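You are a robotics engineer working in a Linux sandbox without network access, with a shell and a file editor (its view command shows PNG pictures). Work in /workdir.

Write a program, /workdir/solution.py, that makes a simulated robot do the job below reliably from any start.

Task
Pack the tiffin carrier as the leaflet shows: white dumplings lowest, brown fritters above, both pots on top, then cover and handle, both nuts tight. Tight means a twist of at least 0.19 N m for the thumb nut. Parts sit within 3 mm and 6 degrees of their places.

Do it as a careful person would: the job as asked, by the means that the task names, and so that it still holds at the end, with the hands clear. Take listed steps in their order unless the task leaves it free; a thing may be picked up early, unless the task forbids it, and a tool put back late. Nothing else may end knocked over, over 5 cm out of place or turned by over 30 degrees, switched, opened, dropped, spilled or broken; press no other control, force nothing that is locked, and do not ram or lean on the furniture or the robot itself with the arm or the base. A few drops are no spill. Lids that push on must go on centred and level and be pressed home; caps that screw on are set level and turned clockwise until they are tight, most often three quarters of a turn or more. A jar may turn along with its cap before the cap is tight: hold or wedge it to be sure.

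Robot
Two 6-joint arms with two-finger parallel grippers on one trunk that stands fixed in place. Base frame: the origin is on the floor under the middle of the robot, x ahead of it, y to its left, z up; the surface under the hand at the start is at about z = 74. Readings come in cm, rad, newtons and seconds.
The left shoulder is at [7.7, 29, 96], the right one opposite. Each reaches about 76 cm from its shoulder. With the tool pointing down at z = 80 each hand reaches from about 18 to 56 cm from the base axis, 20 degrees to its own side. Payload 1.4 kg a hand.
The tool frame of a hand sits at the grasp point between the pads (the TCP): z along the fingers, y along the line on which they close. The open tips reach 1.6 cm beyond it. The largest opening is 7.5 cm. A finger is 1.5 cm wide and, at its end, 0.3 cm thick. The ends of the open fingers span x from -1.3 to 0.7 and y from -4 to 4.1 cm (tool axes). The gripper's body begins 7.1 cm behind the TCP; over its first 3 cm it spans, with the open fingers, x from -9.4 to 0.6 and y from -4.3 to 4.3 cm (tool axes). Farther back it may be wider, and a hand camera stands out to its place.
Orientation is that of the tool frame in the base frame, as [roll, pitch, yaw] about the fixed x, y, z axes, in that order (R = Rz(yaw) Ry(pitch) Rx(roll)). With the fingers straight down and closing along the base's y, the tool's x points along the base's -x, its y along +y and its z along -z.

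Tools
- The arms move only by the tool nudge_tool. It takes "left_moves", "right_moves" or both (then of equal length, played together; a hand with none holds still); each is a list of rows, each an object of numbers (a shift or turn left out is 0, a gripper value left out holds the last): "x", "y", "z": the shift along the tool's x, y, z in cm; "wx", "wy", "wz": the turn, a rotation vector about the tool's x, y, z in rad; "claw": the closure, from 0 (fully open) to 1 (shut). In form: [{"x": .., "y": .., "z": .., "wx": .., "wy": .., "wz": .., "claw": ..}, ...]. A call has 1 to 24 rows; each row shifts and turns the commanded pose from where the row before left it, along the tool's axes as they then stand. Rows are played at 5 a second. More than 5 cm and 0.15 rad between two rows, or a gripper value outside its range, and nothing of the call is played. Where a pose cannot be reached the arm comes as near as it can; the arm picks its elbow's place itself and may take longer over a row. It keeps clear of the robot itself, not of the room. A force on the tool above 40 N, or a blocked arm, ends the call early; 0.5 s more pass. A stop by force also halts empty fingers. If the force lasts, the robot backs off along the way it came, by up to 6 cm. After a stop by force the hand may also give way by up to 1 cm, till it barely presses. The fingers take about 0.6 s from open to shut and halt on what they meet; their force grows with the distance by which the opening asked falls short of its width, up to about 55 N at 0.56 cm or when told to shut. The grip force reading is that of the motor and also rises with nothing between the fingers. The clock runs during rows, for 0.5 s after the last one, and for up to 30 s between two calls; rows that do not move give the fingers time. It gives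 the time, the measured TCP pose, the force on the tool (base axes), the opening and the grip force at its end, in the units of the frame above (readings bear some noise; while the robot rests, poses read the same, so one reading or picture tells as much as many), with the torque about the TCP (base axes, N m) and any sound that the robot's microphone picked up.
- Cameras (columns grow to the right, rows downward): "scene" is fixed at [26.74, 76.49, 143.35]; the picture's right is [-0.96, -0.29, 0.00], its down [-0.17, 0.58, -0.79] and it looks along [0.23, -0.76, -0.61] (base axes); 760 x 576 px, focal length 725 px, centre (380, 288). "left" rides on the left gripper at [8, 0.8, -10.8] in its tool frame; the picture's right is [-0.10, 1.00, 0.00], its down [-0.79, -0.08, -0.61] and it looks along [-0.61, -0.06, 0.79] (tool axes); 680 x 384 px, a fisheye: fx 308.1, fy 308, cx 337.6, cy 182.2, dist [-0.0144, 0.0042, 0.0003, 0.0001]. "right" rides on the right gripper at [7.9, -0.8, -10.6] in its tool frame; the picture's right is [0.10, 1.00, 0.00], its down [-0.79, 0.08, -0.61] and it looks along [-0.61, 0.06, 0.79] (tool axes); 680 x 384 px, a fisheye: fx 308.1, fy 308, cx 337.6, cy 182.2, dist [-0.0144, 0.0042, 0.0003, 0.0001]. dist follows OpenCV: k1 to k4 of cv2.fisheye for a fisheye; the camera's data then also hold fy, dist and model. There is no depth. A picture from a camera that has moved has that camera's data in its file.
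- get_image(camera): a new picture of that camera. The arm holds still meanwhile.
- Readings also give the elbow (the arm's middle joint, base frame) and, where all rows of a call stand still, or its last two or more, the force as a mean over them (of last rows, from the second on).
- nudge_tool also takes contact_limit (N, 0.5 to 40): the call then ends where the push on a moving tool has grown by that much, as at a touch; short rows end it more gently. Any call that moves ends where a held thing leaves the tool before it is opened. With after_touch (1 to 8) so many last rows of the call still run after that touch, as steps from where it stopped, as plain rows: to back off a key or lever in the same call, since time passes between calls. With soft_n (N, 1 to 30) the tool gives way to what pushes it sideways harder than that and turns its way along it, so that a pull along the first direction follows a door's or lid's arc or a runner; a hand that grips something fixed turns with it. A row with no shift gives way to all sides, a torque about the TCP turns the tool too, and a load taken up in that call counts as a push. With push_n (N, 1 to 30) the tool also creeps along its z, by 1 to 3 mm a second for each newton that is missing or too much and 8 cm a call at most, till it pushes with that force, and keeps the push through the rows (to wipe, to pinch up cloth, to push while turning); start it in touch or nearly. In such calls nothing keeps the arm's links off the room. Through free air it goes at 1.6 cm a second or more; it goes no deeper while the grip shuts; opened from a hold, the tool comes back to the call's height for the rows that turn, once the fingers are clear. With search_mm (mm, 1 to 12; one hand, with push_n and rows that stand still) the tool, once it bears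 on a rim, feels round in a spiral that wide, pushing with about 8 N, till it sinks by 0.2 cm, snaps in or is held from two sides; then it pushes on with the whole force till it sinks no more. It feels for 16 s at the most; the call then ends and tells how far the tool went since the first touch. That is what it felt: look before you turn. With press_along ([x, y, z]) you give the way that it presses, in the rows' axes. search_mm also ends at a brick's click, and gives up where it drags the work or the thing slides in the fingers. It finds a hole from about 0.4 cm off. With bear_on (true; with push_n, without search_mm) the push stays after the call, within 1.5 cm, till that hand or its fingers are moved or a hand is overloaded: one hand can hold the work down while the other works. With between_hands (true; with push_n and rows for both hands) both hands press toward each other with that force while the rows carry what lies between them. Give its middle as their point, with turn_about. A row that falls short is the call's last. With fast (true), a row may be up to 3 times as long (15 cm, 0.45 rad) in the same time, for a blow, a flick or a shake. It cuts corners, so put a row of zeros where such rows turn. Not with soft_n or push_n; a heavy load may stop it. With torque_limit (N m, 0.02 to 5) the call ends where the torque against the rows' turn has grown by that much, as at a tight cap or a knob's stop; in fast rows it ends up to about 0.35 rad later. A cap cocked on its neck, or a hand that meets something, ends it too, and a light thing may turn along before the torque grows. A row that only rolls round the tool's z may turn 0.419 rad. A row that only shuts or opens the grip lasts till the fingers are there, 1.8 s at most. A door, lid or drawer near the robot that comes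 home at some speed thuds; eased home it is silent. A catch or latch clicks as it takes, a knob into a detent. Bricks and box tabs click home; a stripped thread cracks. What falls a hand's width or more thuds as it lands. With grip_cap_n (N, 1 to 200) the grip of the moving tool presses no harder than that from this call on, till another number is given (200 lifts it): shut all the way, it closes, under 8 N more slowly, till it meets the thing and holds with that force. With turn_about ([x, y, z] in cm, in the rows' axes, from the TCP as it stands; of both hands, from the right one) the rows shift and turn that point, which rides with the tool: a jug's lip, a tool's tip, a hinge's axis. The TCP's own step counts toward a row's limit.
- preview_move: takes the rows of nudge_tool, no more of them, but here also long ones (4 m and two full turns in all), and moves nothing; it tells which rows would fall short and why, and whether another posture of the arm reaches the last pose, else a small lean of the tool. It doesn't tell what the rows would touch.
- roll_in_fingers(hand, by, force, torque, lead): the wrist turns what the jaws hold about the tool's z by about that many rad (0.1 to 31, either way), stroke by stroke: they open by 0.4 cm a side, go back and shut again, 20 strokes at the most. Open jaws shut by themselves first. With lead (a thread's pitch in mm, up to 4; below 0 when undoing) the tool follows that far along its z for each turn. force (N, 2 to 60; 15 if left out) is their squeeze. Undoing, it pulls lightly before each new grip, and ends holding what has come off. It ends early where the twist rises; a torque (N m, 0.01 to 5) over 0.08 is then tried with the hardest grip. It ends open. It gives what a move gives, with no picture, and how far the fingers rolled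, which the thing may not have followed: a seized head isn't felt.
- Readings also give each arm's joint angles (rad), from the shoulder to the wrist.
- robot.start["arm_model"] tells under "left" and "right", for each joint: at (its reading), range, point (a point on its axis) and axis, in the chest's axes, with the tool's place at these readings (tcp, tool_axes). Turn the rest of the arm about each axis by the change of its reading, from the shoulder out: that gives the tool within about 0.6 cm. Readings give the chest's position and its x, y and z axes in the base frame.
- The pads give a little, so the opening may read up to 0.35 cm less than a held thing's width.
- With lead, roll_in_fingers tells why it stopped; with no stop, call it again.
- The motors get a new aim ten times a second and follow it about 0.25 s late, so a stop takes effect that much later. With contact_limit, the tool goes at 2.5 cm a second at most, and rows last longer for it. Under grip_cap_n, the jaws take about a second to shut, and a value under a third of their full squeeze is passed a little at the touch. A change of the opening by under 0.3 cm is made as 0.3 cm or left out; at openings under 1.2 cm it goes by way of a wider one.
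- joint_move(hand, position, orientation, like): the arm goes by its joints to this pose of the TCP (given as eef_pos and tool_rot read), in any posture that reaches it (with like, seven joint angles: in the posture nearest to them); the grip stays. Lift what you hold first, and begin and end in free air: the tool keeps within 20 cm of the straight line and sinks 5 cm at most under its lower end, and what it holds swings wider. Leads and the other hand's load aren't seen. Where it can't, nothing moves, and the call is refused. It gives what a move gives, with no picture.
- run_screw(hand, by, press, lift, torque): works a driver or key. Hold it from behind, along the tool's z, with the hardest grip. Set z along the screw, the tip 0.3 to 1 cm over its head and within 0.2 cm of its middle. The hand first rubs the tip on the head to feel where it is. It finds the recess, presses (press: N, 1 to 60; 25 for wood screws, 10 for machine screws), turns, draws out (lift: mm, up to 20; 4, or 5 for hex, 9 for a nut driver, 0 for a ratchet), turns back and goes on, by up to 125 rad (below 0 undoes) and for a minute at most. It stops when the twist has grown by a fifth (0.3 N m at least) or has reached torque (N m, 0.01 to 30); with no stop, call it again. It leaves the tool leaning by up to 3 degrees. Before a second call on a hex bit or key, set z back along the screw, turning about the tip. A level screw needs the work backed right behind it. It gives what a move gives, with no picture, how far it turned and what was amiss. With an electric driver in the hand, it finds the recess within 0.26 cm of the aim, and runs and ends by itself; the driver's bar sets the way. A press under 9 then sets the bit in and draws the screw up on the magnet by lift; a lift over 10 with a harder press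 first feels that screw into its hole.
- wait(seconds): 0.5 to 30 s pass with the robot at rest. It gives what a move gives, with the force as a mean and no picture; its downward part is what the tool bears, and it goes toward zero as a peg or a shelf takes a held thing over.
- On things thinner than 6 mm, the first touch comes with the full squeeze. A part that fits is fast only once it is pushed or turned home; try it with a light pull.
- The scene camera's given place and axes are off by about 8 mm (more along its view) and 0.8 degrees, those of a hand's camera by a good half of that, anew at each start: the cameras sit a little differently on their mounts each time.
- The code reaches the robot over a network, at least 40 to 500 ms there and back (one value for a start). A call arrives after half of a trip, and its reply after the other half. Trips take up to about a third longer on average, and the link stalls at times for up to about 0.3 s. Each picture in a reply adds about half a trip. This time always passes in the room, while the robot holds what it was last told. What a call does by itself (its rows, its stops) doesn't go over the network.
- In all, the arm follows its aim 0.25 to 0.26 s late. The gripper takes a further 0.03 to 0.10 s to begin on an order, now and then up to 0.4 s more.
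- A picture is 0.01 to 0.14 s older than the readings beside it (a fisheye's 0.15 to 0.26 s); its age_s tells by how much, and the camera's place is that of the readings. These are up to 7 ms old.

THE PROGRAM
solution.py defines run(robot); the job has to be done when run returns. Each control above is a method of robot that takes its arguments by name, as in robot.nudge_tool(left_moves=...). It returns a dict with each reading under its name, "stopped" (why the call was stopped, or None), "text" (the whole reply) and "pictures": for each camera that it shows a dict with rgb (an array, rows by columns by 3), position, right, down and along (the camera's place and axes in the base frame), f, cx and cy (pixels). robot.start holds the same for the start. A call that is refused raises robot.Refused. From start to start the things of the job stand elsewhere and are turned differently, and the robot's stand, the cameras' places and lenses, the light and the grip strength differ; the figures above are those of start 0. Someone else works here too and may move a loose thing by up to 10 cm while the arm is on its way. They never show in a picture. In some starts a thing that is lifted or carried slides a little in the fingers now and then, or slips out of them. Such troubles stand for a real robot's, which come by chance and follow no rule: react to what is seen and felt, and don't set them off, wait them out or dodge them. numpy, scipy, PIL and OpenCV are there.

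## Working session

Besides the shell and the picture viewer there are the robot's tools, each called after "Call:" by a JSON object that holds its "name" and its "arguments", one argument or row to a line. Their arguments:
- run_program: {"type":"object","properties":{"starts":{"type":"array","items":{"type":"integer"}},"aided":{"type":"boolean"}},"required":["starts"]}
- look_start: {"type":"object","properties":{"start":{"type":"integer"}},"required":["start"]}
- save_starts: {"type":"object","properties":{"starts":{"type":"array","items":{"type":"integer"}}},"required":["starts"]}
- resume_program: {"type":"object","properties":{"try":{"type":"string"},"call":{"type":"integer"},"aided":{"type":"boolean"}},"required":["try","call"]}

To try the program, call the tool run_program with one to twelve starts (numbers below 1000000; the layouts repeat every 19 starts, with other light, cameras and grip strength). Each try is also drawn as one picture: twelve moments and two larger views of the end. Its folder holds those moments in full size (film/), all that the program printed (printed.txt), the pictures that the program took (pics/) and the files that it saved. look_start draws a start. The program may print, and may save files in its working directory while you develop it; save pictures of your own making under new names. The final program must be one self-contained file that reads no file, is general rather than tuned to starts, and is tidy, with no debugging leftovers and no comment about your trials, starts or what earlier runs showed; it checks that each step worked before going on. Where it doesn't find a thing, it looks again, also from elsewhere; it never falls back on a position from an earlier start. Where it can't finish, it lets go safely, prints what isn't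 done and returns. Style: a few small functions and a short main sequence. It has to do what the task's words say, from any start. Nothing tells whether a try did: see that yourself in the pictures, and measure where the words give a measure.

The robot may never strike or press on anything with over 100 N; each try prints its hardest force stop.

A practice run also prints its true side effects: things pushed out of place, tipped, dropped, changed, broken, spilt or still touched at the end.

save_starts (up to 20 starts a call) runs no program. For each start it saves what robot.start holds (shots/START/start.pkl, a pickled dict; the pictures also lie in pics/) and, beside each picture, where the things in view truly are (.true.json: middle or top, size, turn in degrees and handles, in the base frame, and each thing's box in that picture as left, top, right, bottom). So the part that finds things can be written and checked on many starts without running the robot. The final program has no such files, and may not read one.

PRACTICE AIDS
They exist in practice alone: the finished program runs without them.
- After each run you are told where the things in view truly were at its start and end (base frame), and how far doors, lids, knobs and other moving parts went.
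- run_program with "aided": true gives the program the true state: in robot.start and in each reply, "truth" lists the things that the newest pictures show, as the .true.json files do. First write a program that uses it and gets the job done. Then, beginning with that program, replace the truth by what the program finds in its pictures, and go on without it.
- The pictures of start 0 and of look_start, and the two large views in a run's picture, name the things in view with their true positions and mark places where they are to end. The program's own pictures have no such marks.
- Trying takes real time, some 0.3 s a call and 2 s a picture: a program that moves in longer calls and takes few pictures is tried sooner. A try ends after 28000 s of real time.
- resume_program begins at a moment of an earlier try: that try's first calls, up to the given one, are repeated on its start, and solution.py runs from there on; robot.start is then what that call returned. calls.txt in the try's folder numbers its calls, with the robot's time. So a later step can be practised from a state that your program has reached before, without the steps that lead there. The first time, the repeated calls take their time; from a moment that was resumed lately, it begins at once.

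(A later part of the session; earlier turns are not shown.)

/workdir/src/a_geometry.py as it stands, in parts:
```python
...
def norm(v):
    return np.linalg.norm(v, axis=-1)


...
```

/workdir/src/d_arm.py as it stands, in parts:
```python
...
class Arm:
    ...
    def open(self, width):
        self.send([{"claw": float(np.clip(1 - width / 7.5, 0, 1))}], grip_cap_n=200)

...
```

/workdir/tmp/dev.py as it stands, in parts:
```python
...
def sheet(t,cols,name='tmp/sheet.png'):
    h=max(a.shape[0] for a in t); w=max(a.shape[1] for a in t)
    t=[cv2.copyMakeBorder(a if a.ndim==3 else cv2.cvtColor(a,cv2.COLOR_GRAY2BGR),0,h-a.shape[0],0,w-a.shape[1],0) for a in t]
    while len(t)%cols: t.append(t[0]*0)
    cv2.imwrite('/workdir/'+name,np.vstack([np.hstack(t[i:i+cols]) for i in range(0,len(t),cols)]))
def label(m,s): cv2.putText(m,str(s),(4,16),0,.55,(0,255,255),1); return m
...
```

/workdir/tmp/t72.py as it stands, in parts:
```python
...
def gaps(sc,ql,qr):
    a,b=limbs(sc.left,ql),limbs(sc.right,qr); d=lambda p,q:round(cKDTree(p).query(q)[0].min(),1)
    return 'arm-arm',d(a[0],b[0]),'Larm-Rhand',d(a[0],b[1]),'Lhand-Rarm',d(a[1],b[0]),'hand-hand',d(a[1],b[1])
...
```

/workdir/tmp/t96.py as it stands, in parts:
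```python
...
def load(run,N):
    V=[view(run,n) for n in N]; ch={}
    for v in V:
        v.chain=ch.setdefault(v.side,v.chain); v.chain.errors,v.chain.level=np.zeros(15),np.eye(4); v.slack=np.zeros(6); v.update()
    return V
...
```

```bash
cd /workdir; cat > tmp/t98.py <<'E'
import json,glob,cv2,numpy as np,sys
sys.path.insert(0,'tmp')
from dev import sheet,label
C={'068_start95':(65.3,-10.2),'068_start96':(63.5,-18.2),'068_start103':(66.6,-10.8),'068_start104':(58.5,-13.5),'069_start123':(58.5,-13.5),'069_start114':(65.3,-10.2),'069_start99':(51.9,-15.1),'069_start100':(57,-10.7),'069_start102':(52,-12.8),'069_start107':(65,-13)}
t=[]
for run,c in C.items():
    F=sorted([f for f in glob.glob(f'runs/{run}/pics/*.json') if 'scene' not in f and 'true' not in f],key=lambda f:int(f.split('/')[-1].split('_')[0]))[31:]
    G=[]
    for f in F:
        d=json.load(open(f)); p=np.array(d['position']); a=np.array(d['along'])
        m=cv2.imread(f[:-4]+'png'); 
        for z in (77.1,81.7,86.3):
            v=np.array([*c,z])-p; r=np.linalg.norm(v); ang=np.degrees(np.arccos(v@a/r))
            if 23.5<r<34 and v[2]/r<-0.55 and 5<ang<32:
                x,y=v@np.array(d['right']),v@np.array(d['down']); s=d['f']*np.radians(ang)/np.hypot(x,y)
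                G.append((int(f.split('/')[-1].split('_')[0]),z,d['cx']+x*s,d['cy']+y*s,m))
    # last view showing four white, four brown, two red things, by colour area
    def area(g,k):
        x,y=int(g[2]),int(g[3]); m=cv2.copyMakeBorder(g[4],110,110,110,110,0)[y+20:y+200,x+20:x+200]; return m
    for z,col in ((77.1,'w'),(81.7,'b'),(86.3,'r')):
        def score(g):
            m=area(g,col).astype(float)+8; yy,xx=np.mgrid[-90:90,-90:90]; ins=np.hypot(xx,yy)<70; rg,gb=np.log(m[...,2]/m[...,1]),np.log(m[...,1]/m[...,0])
            return {'b':((rg>.3)&(gb>.3)&ins).sum(),'r':((rg>.5)&(gb<.25)&ins).sum()}[col] if col!='w' else 0
        S=[g for g in G if g[1]==z]
        if col=='w':
            col='b'; first=min(g[0] for g in G if g[1]==81.7 and score(g)>500); col='w'
            S=[g for g in S if g[0]<first]; Ns=sorted({g[0] for g in S}); gaps=[(a) for a,b in zip(Ns,Ns[1:]) if b-a>12]; g=[g for g in S if g[0]==gaps[-1]][0]
        else:
            top=max(map(score,S)); g=[g for g in S if score(g)>.85*top][-1]
        t.append(label(np.ascontiguousarray(cv2.resize(area(g,col),None,fx=1.35,fy=1.35,interpolation=cv2.INTER_CUBIC)[::-1,::-1]),f'{run[9:]} #{g[0]}'))
sheet(t,6)
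E
python3 tmp/t98.py
```

```text
(no output)
```

View /workdir/tmp/sheet.png

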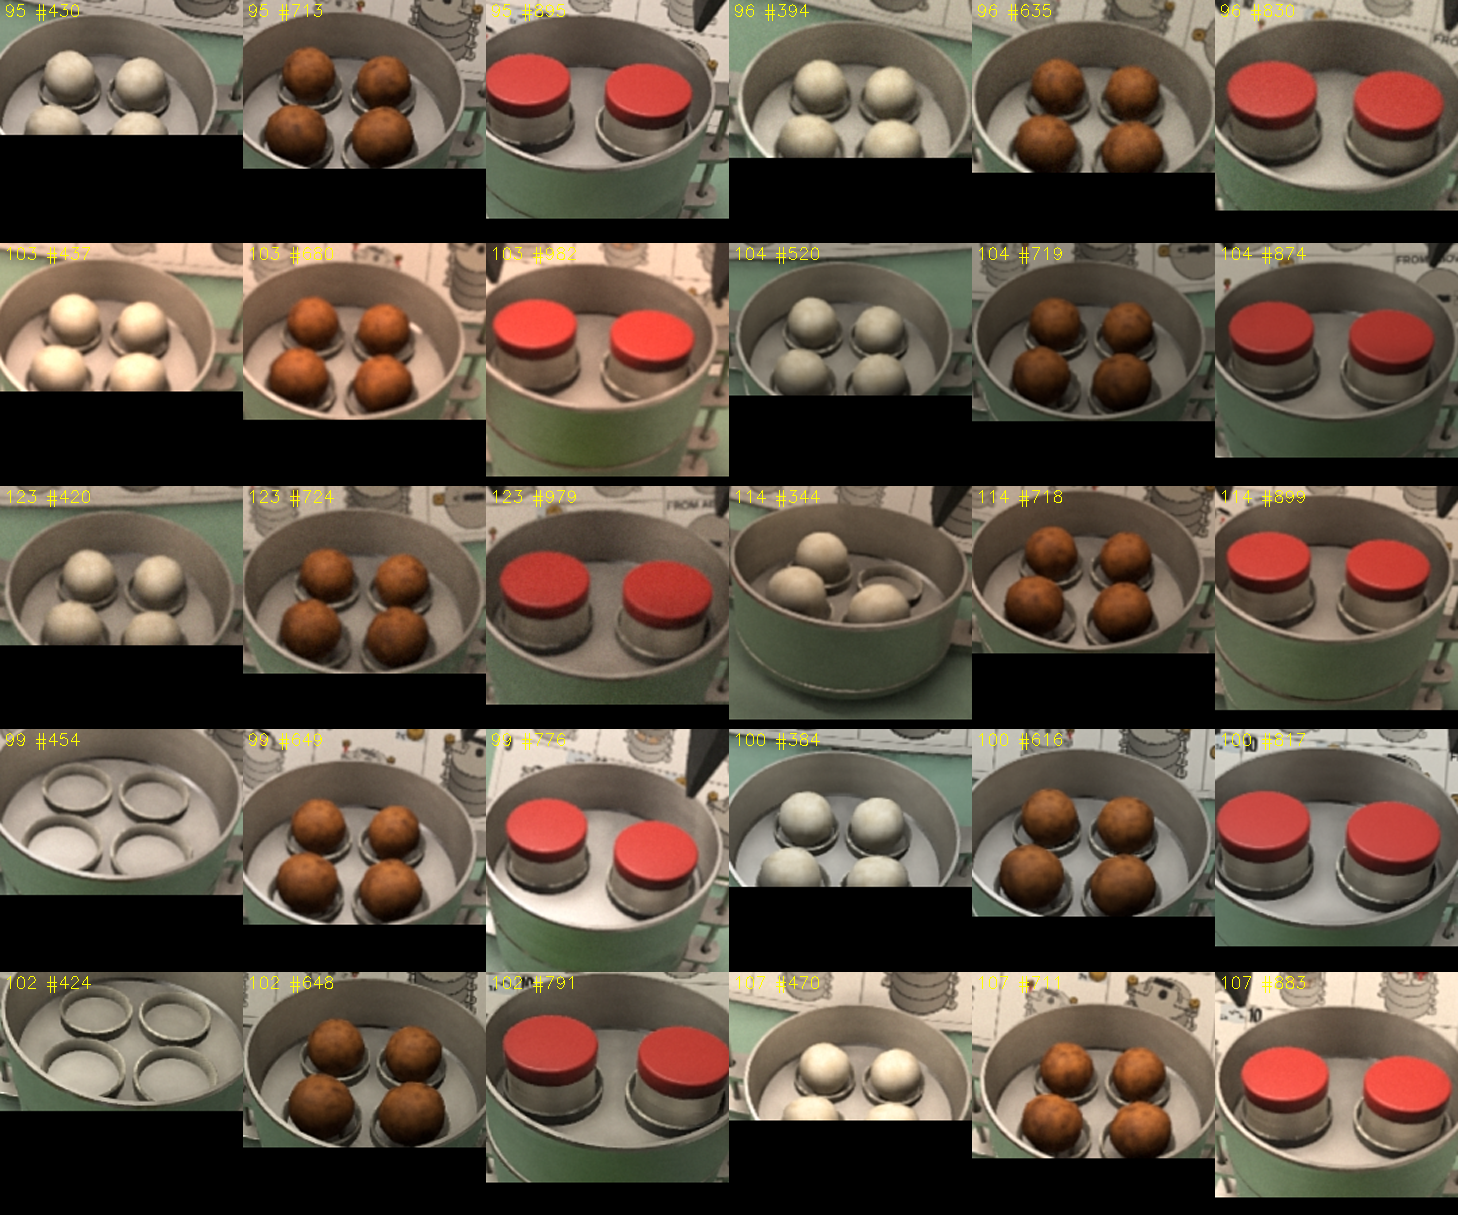

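```bash
cd /workdir && cmp solution.py old/solution069.py && echo same && wc -l solution.py && python3 -m py_compile solution.py && echo compiles && cat tmp/t98.py && ls runs/069_start114 runs/069_start99 runs/069_start102 | head -40
```

```text
same
2122 solution.py
compiles
import json,glob,cv2,numpy as np,sys
sys.path.insert(0,'tmp')
from dev import sheet,label
C={'068_start95':(65.3,-10.2),'068_start96':(63.5,-18.2),'068_start103':(66.6,-10.8),'068_start104':(58.5,-13.5),'069_start123':(58.5,-13.5),'069_start114':(65.3,-10.2),'069_start99':(51.9,-15.1),'069_start100':(57,-10.7),'069_start102':(52,-12.8),'069_start107':(65,-13)}
t=[]
for run,c in C.items():
    F=sorted([f for f in glob.glob(f'runs/{run}/pics/*.json') if 'scene' not in f and 'true' not in f],key=lambda f:int(f.split('/')[-1].split('_')[0]))[31:]
    G=[]
    for f in F:
        d=json.load(open(f)); p=np.array(d['position']); a=np.array(d['along'])
        m=cv2.imread(f[:-4]+'png'); 
        for z in (77.1,81.7,86.3):
            v=np.array([*c,z])-p; r=np.linalg.norm(v); ang=np.degrees(np.arccos(v@a/r))
            if 23.5<r<34 and v[2]/r<-0.55 and 5<ang<32:
                x,y=v@np.array(d['right']),v@np.array(d['down']); s=d['f']*np.radians(ang)/np.hypot(x,y)
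                G.append((int(f.split('/')[-1].split('_')[0]),z,d['cx']+x*s,d['cy']+y*s,m))
    # last view showing four white, four brown, two red things, by colour area
    def area(g,k):
        x,y=int(g[2]),int(g[3]); m=cv2.copyMakeBorder(g[4],110,110,110,110,0)[y+20:y+200,x+20:x+200]; return m
    for z,col in ((77.1,'w'),(81.7,'b'),(86.3,'r')):
        def score(g):
            m=area(g,col).astype(float)+8; yy,xx=np.mgrid[-90:90,-90:90]; ins=np.hypot(xx,yy)<70; rg,gb=np.log(m[...,2]/m[...,1]),np.log(m[...,1]/m[...,0])
            return {'b':((rg>.3)&(gb>.3)&ins).sum(),'r':((rg>.5)&(gb<.25)&ins).sum()}[col] if col!='w' else 0
        S=[g for g in G if g[1]==z]
        if col=='w':
            col='b'; first=min(g[0] for g in G if g[1]==81.7 and score(g)>500); col='w'
            S=[g for g in S if g[0]<first]; Ns=sorted({g[0] for g in S}); gaps=[(a) for a,b in zip(Ns,Ns[1:]) if b-a>12]; g=[g for g in S if g[0]==gaps[-1]][0]
        else:
            top=max(map(score,S)); g=[g for g in S if score(g)>.85*top][-1]
        t.append(label(np.ascontiguousarray(cv2.resize(area(g,col),None,fx=1.35,fy=1.35,interpolation=cv2.INTER_CUBIC)[::-1,::-1]),f'{run[9:]} #{g[0]}'))
sheet(t,6)
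runs/069_start102:
calls.txt
film
film.png
pics
printed.txt
solution.py

runs/069_start114:
calls.txt
film
film.png
pics
printed.txt
solution.py

runs/069_start99:
calls.txt
film
film.png
pics
printed.txt
solution.py
```

```bash
cd /workdir && for s in 114 99 102; do echo == $s; cat runs/069_start$s/printed.txt | head -30; ls runs/069_start$s/pics/*.png | wc -l; ls runs/069_start$s/film; done; grep -n "open(\|truth\|imwrite\|np.save\|pickle" solution.py
```

```text
== 114
Trouble with the top tier: stopped in row 3 (right hand): the held thing left the tool; the commanded pose is now the measured one.
The carrier is packed.
151
00_0s.png
01_47s.png
02_110s.png
03_214s.png
04_345s.png
05_535s.png
06_817s.png
07_1010s.png
08_1243s.png
09_1533s.png
10_1993s.png
11_2405s.png
== 99
The carrier is packed.
136
00_0s.png
01_49s.png
02_97s.png
03_191s.png
04_297s.png
05_455s.png
06_697s.png
07_859s.png
08_1058s.png
09_1304s.png
10_1607s.png
11_1936s.png
== 102
The carrier is packed.
136
00_0s.png
01_48s.png
02_96s.png
03_187s.png
04_286s.png
05_438s.png
06_707s.png
07_872s.png
08_1076s.png
09_1326s.png
10_1631s.png
11_1971s.png
712:    def open(self, width):
721:        self.open(width + 0.99)
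1315:        arm.open(7.5)
1367:    arm.open(7.5)
1500:    arm.open(opening)
1512:        giver.open(2.4)
1530:    arm.open(5 if part.fallen else max(part.kind.width + 0.8, 1.4))
2002:    arm.open(JAWS)
2018:        arm.open(JAWS)
2083:        arm.open(min(arm.width + 1.2, 7.5))
```

```bash
cd /workdir && cat > tmp/t99.py <<'E'
import json,glob,cv2,numpy as np,sys
sys.path.insert(0,'tmp')
from dev import sheet,label
C={'069_start114':((65.3,-10.2),330,480),'069_start99':((51.9,-15.1),290,440),'069_start102':((52,-12.8),270,420)}
t=[]
for run,(c,a0,a1) in C.items():
    F=sorted([f for f in glob.glob(f'runs/{run}/pics/*.json') if 'scene' not in f and 'true' not in f],key=lambda f:int(f.split('/')[-1].split('_')[0]))
    row=[]
    for f in F:
        n=int(f.split('/')[-1].split('_')[0])
        if not a0<=n<=a1: continue
        d=json.load(open(f)); p=np.array(d['position']); a=np.array(d['along'])
        v=np.array([*c,77.1])-p; r=np.linalg.norm(v); ang=np.degrees(np.arccos(v@a/r))
        if r<38 and ang<35:
            m=cv2.imread(f[:-4]+'png')
            x,y=v@np.array(d['right']),v@np.array(d['down']); s=d['f']*np.radians(ang)/np.hypot(x,y)
            X,Y=int(d['cx']+x*s),int(d['cy']+y*s)
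            m=cv2.copyMakeBorder(m,130,130,130,130,0)[Y+30:Y+230,X+30:X+230]
            row.append(label(np.ascontiguousarray(m[::-1,::-1]),f'{run[9:]} #{n}'))
    print(run,len(row))
    row=row[-14:]
    t+=row+[np.zeros((200,200,3),np.uint8)]*(14-len(row))
sheet(t,7)
E
python3 tmp/t99.py
```

```text
069_start114 7
069_start99 10
069_start102 7
```

View /workdir/tmp/sheet.png

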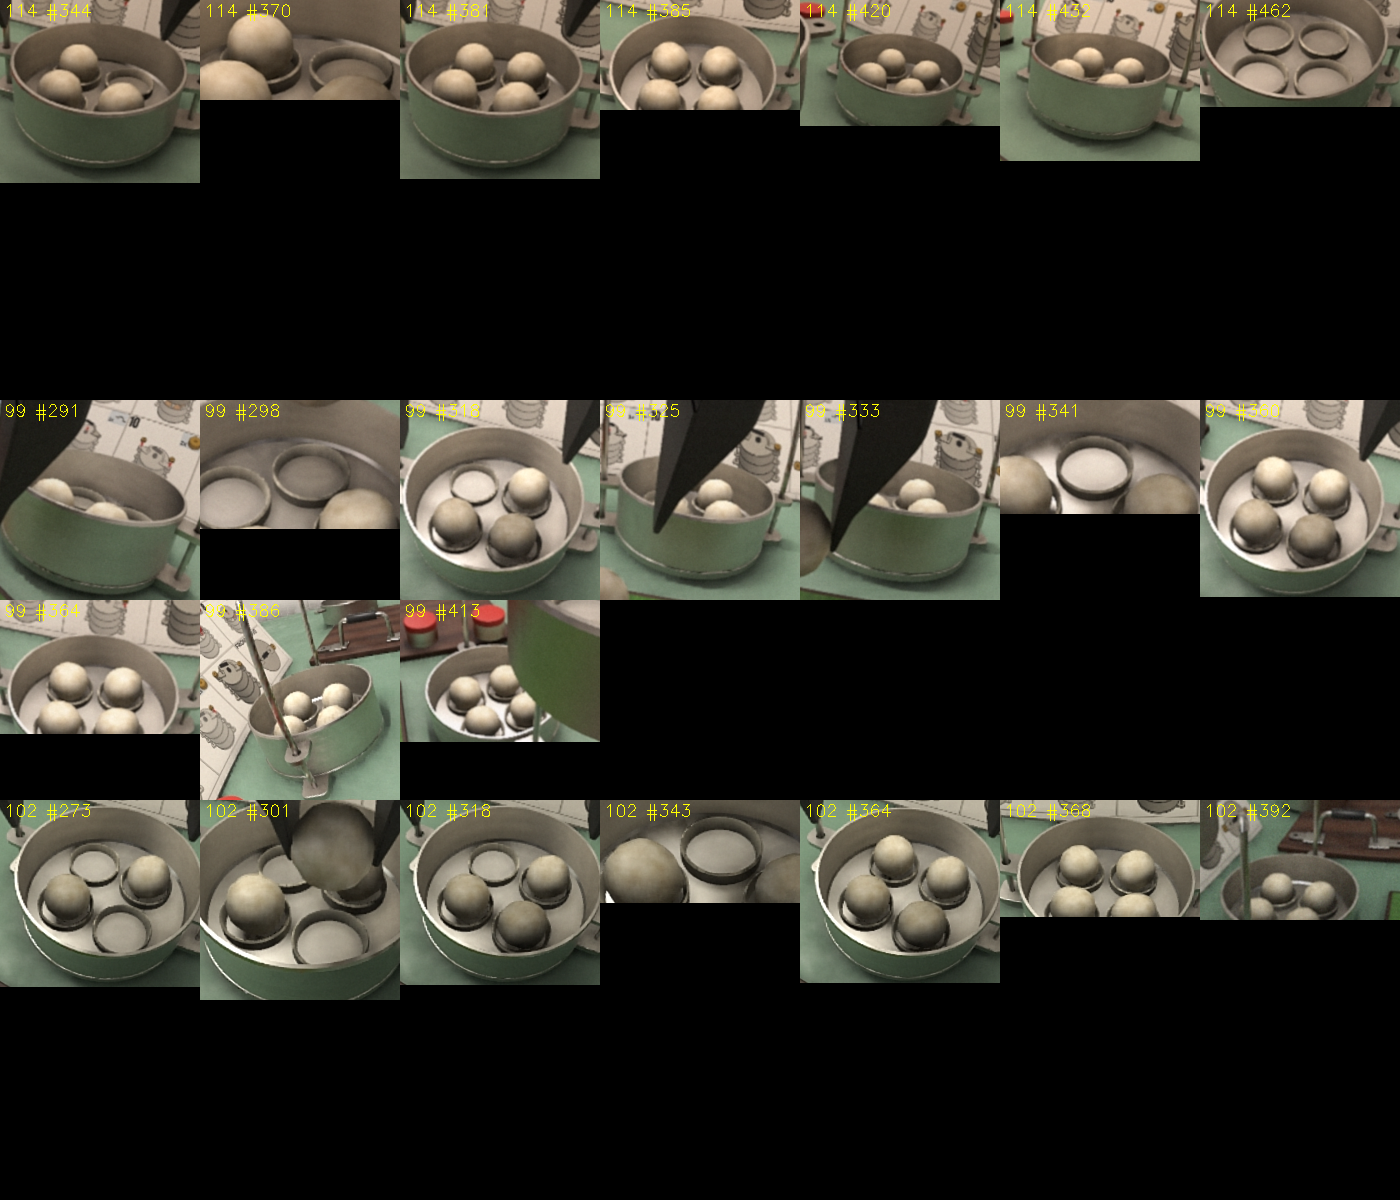

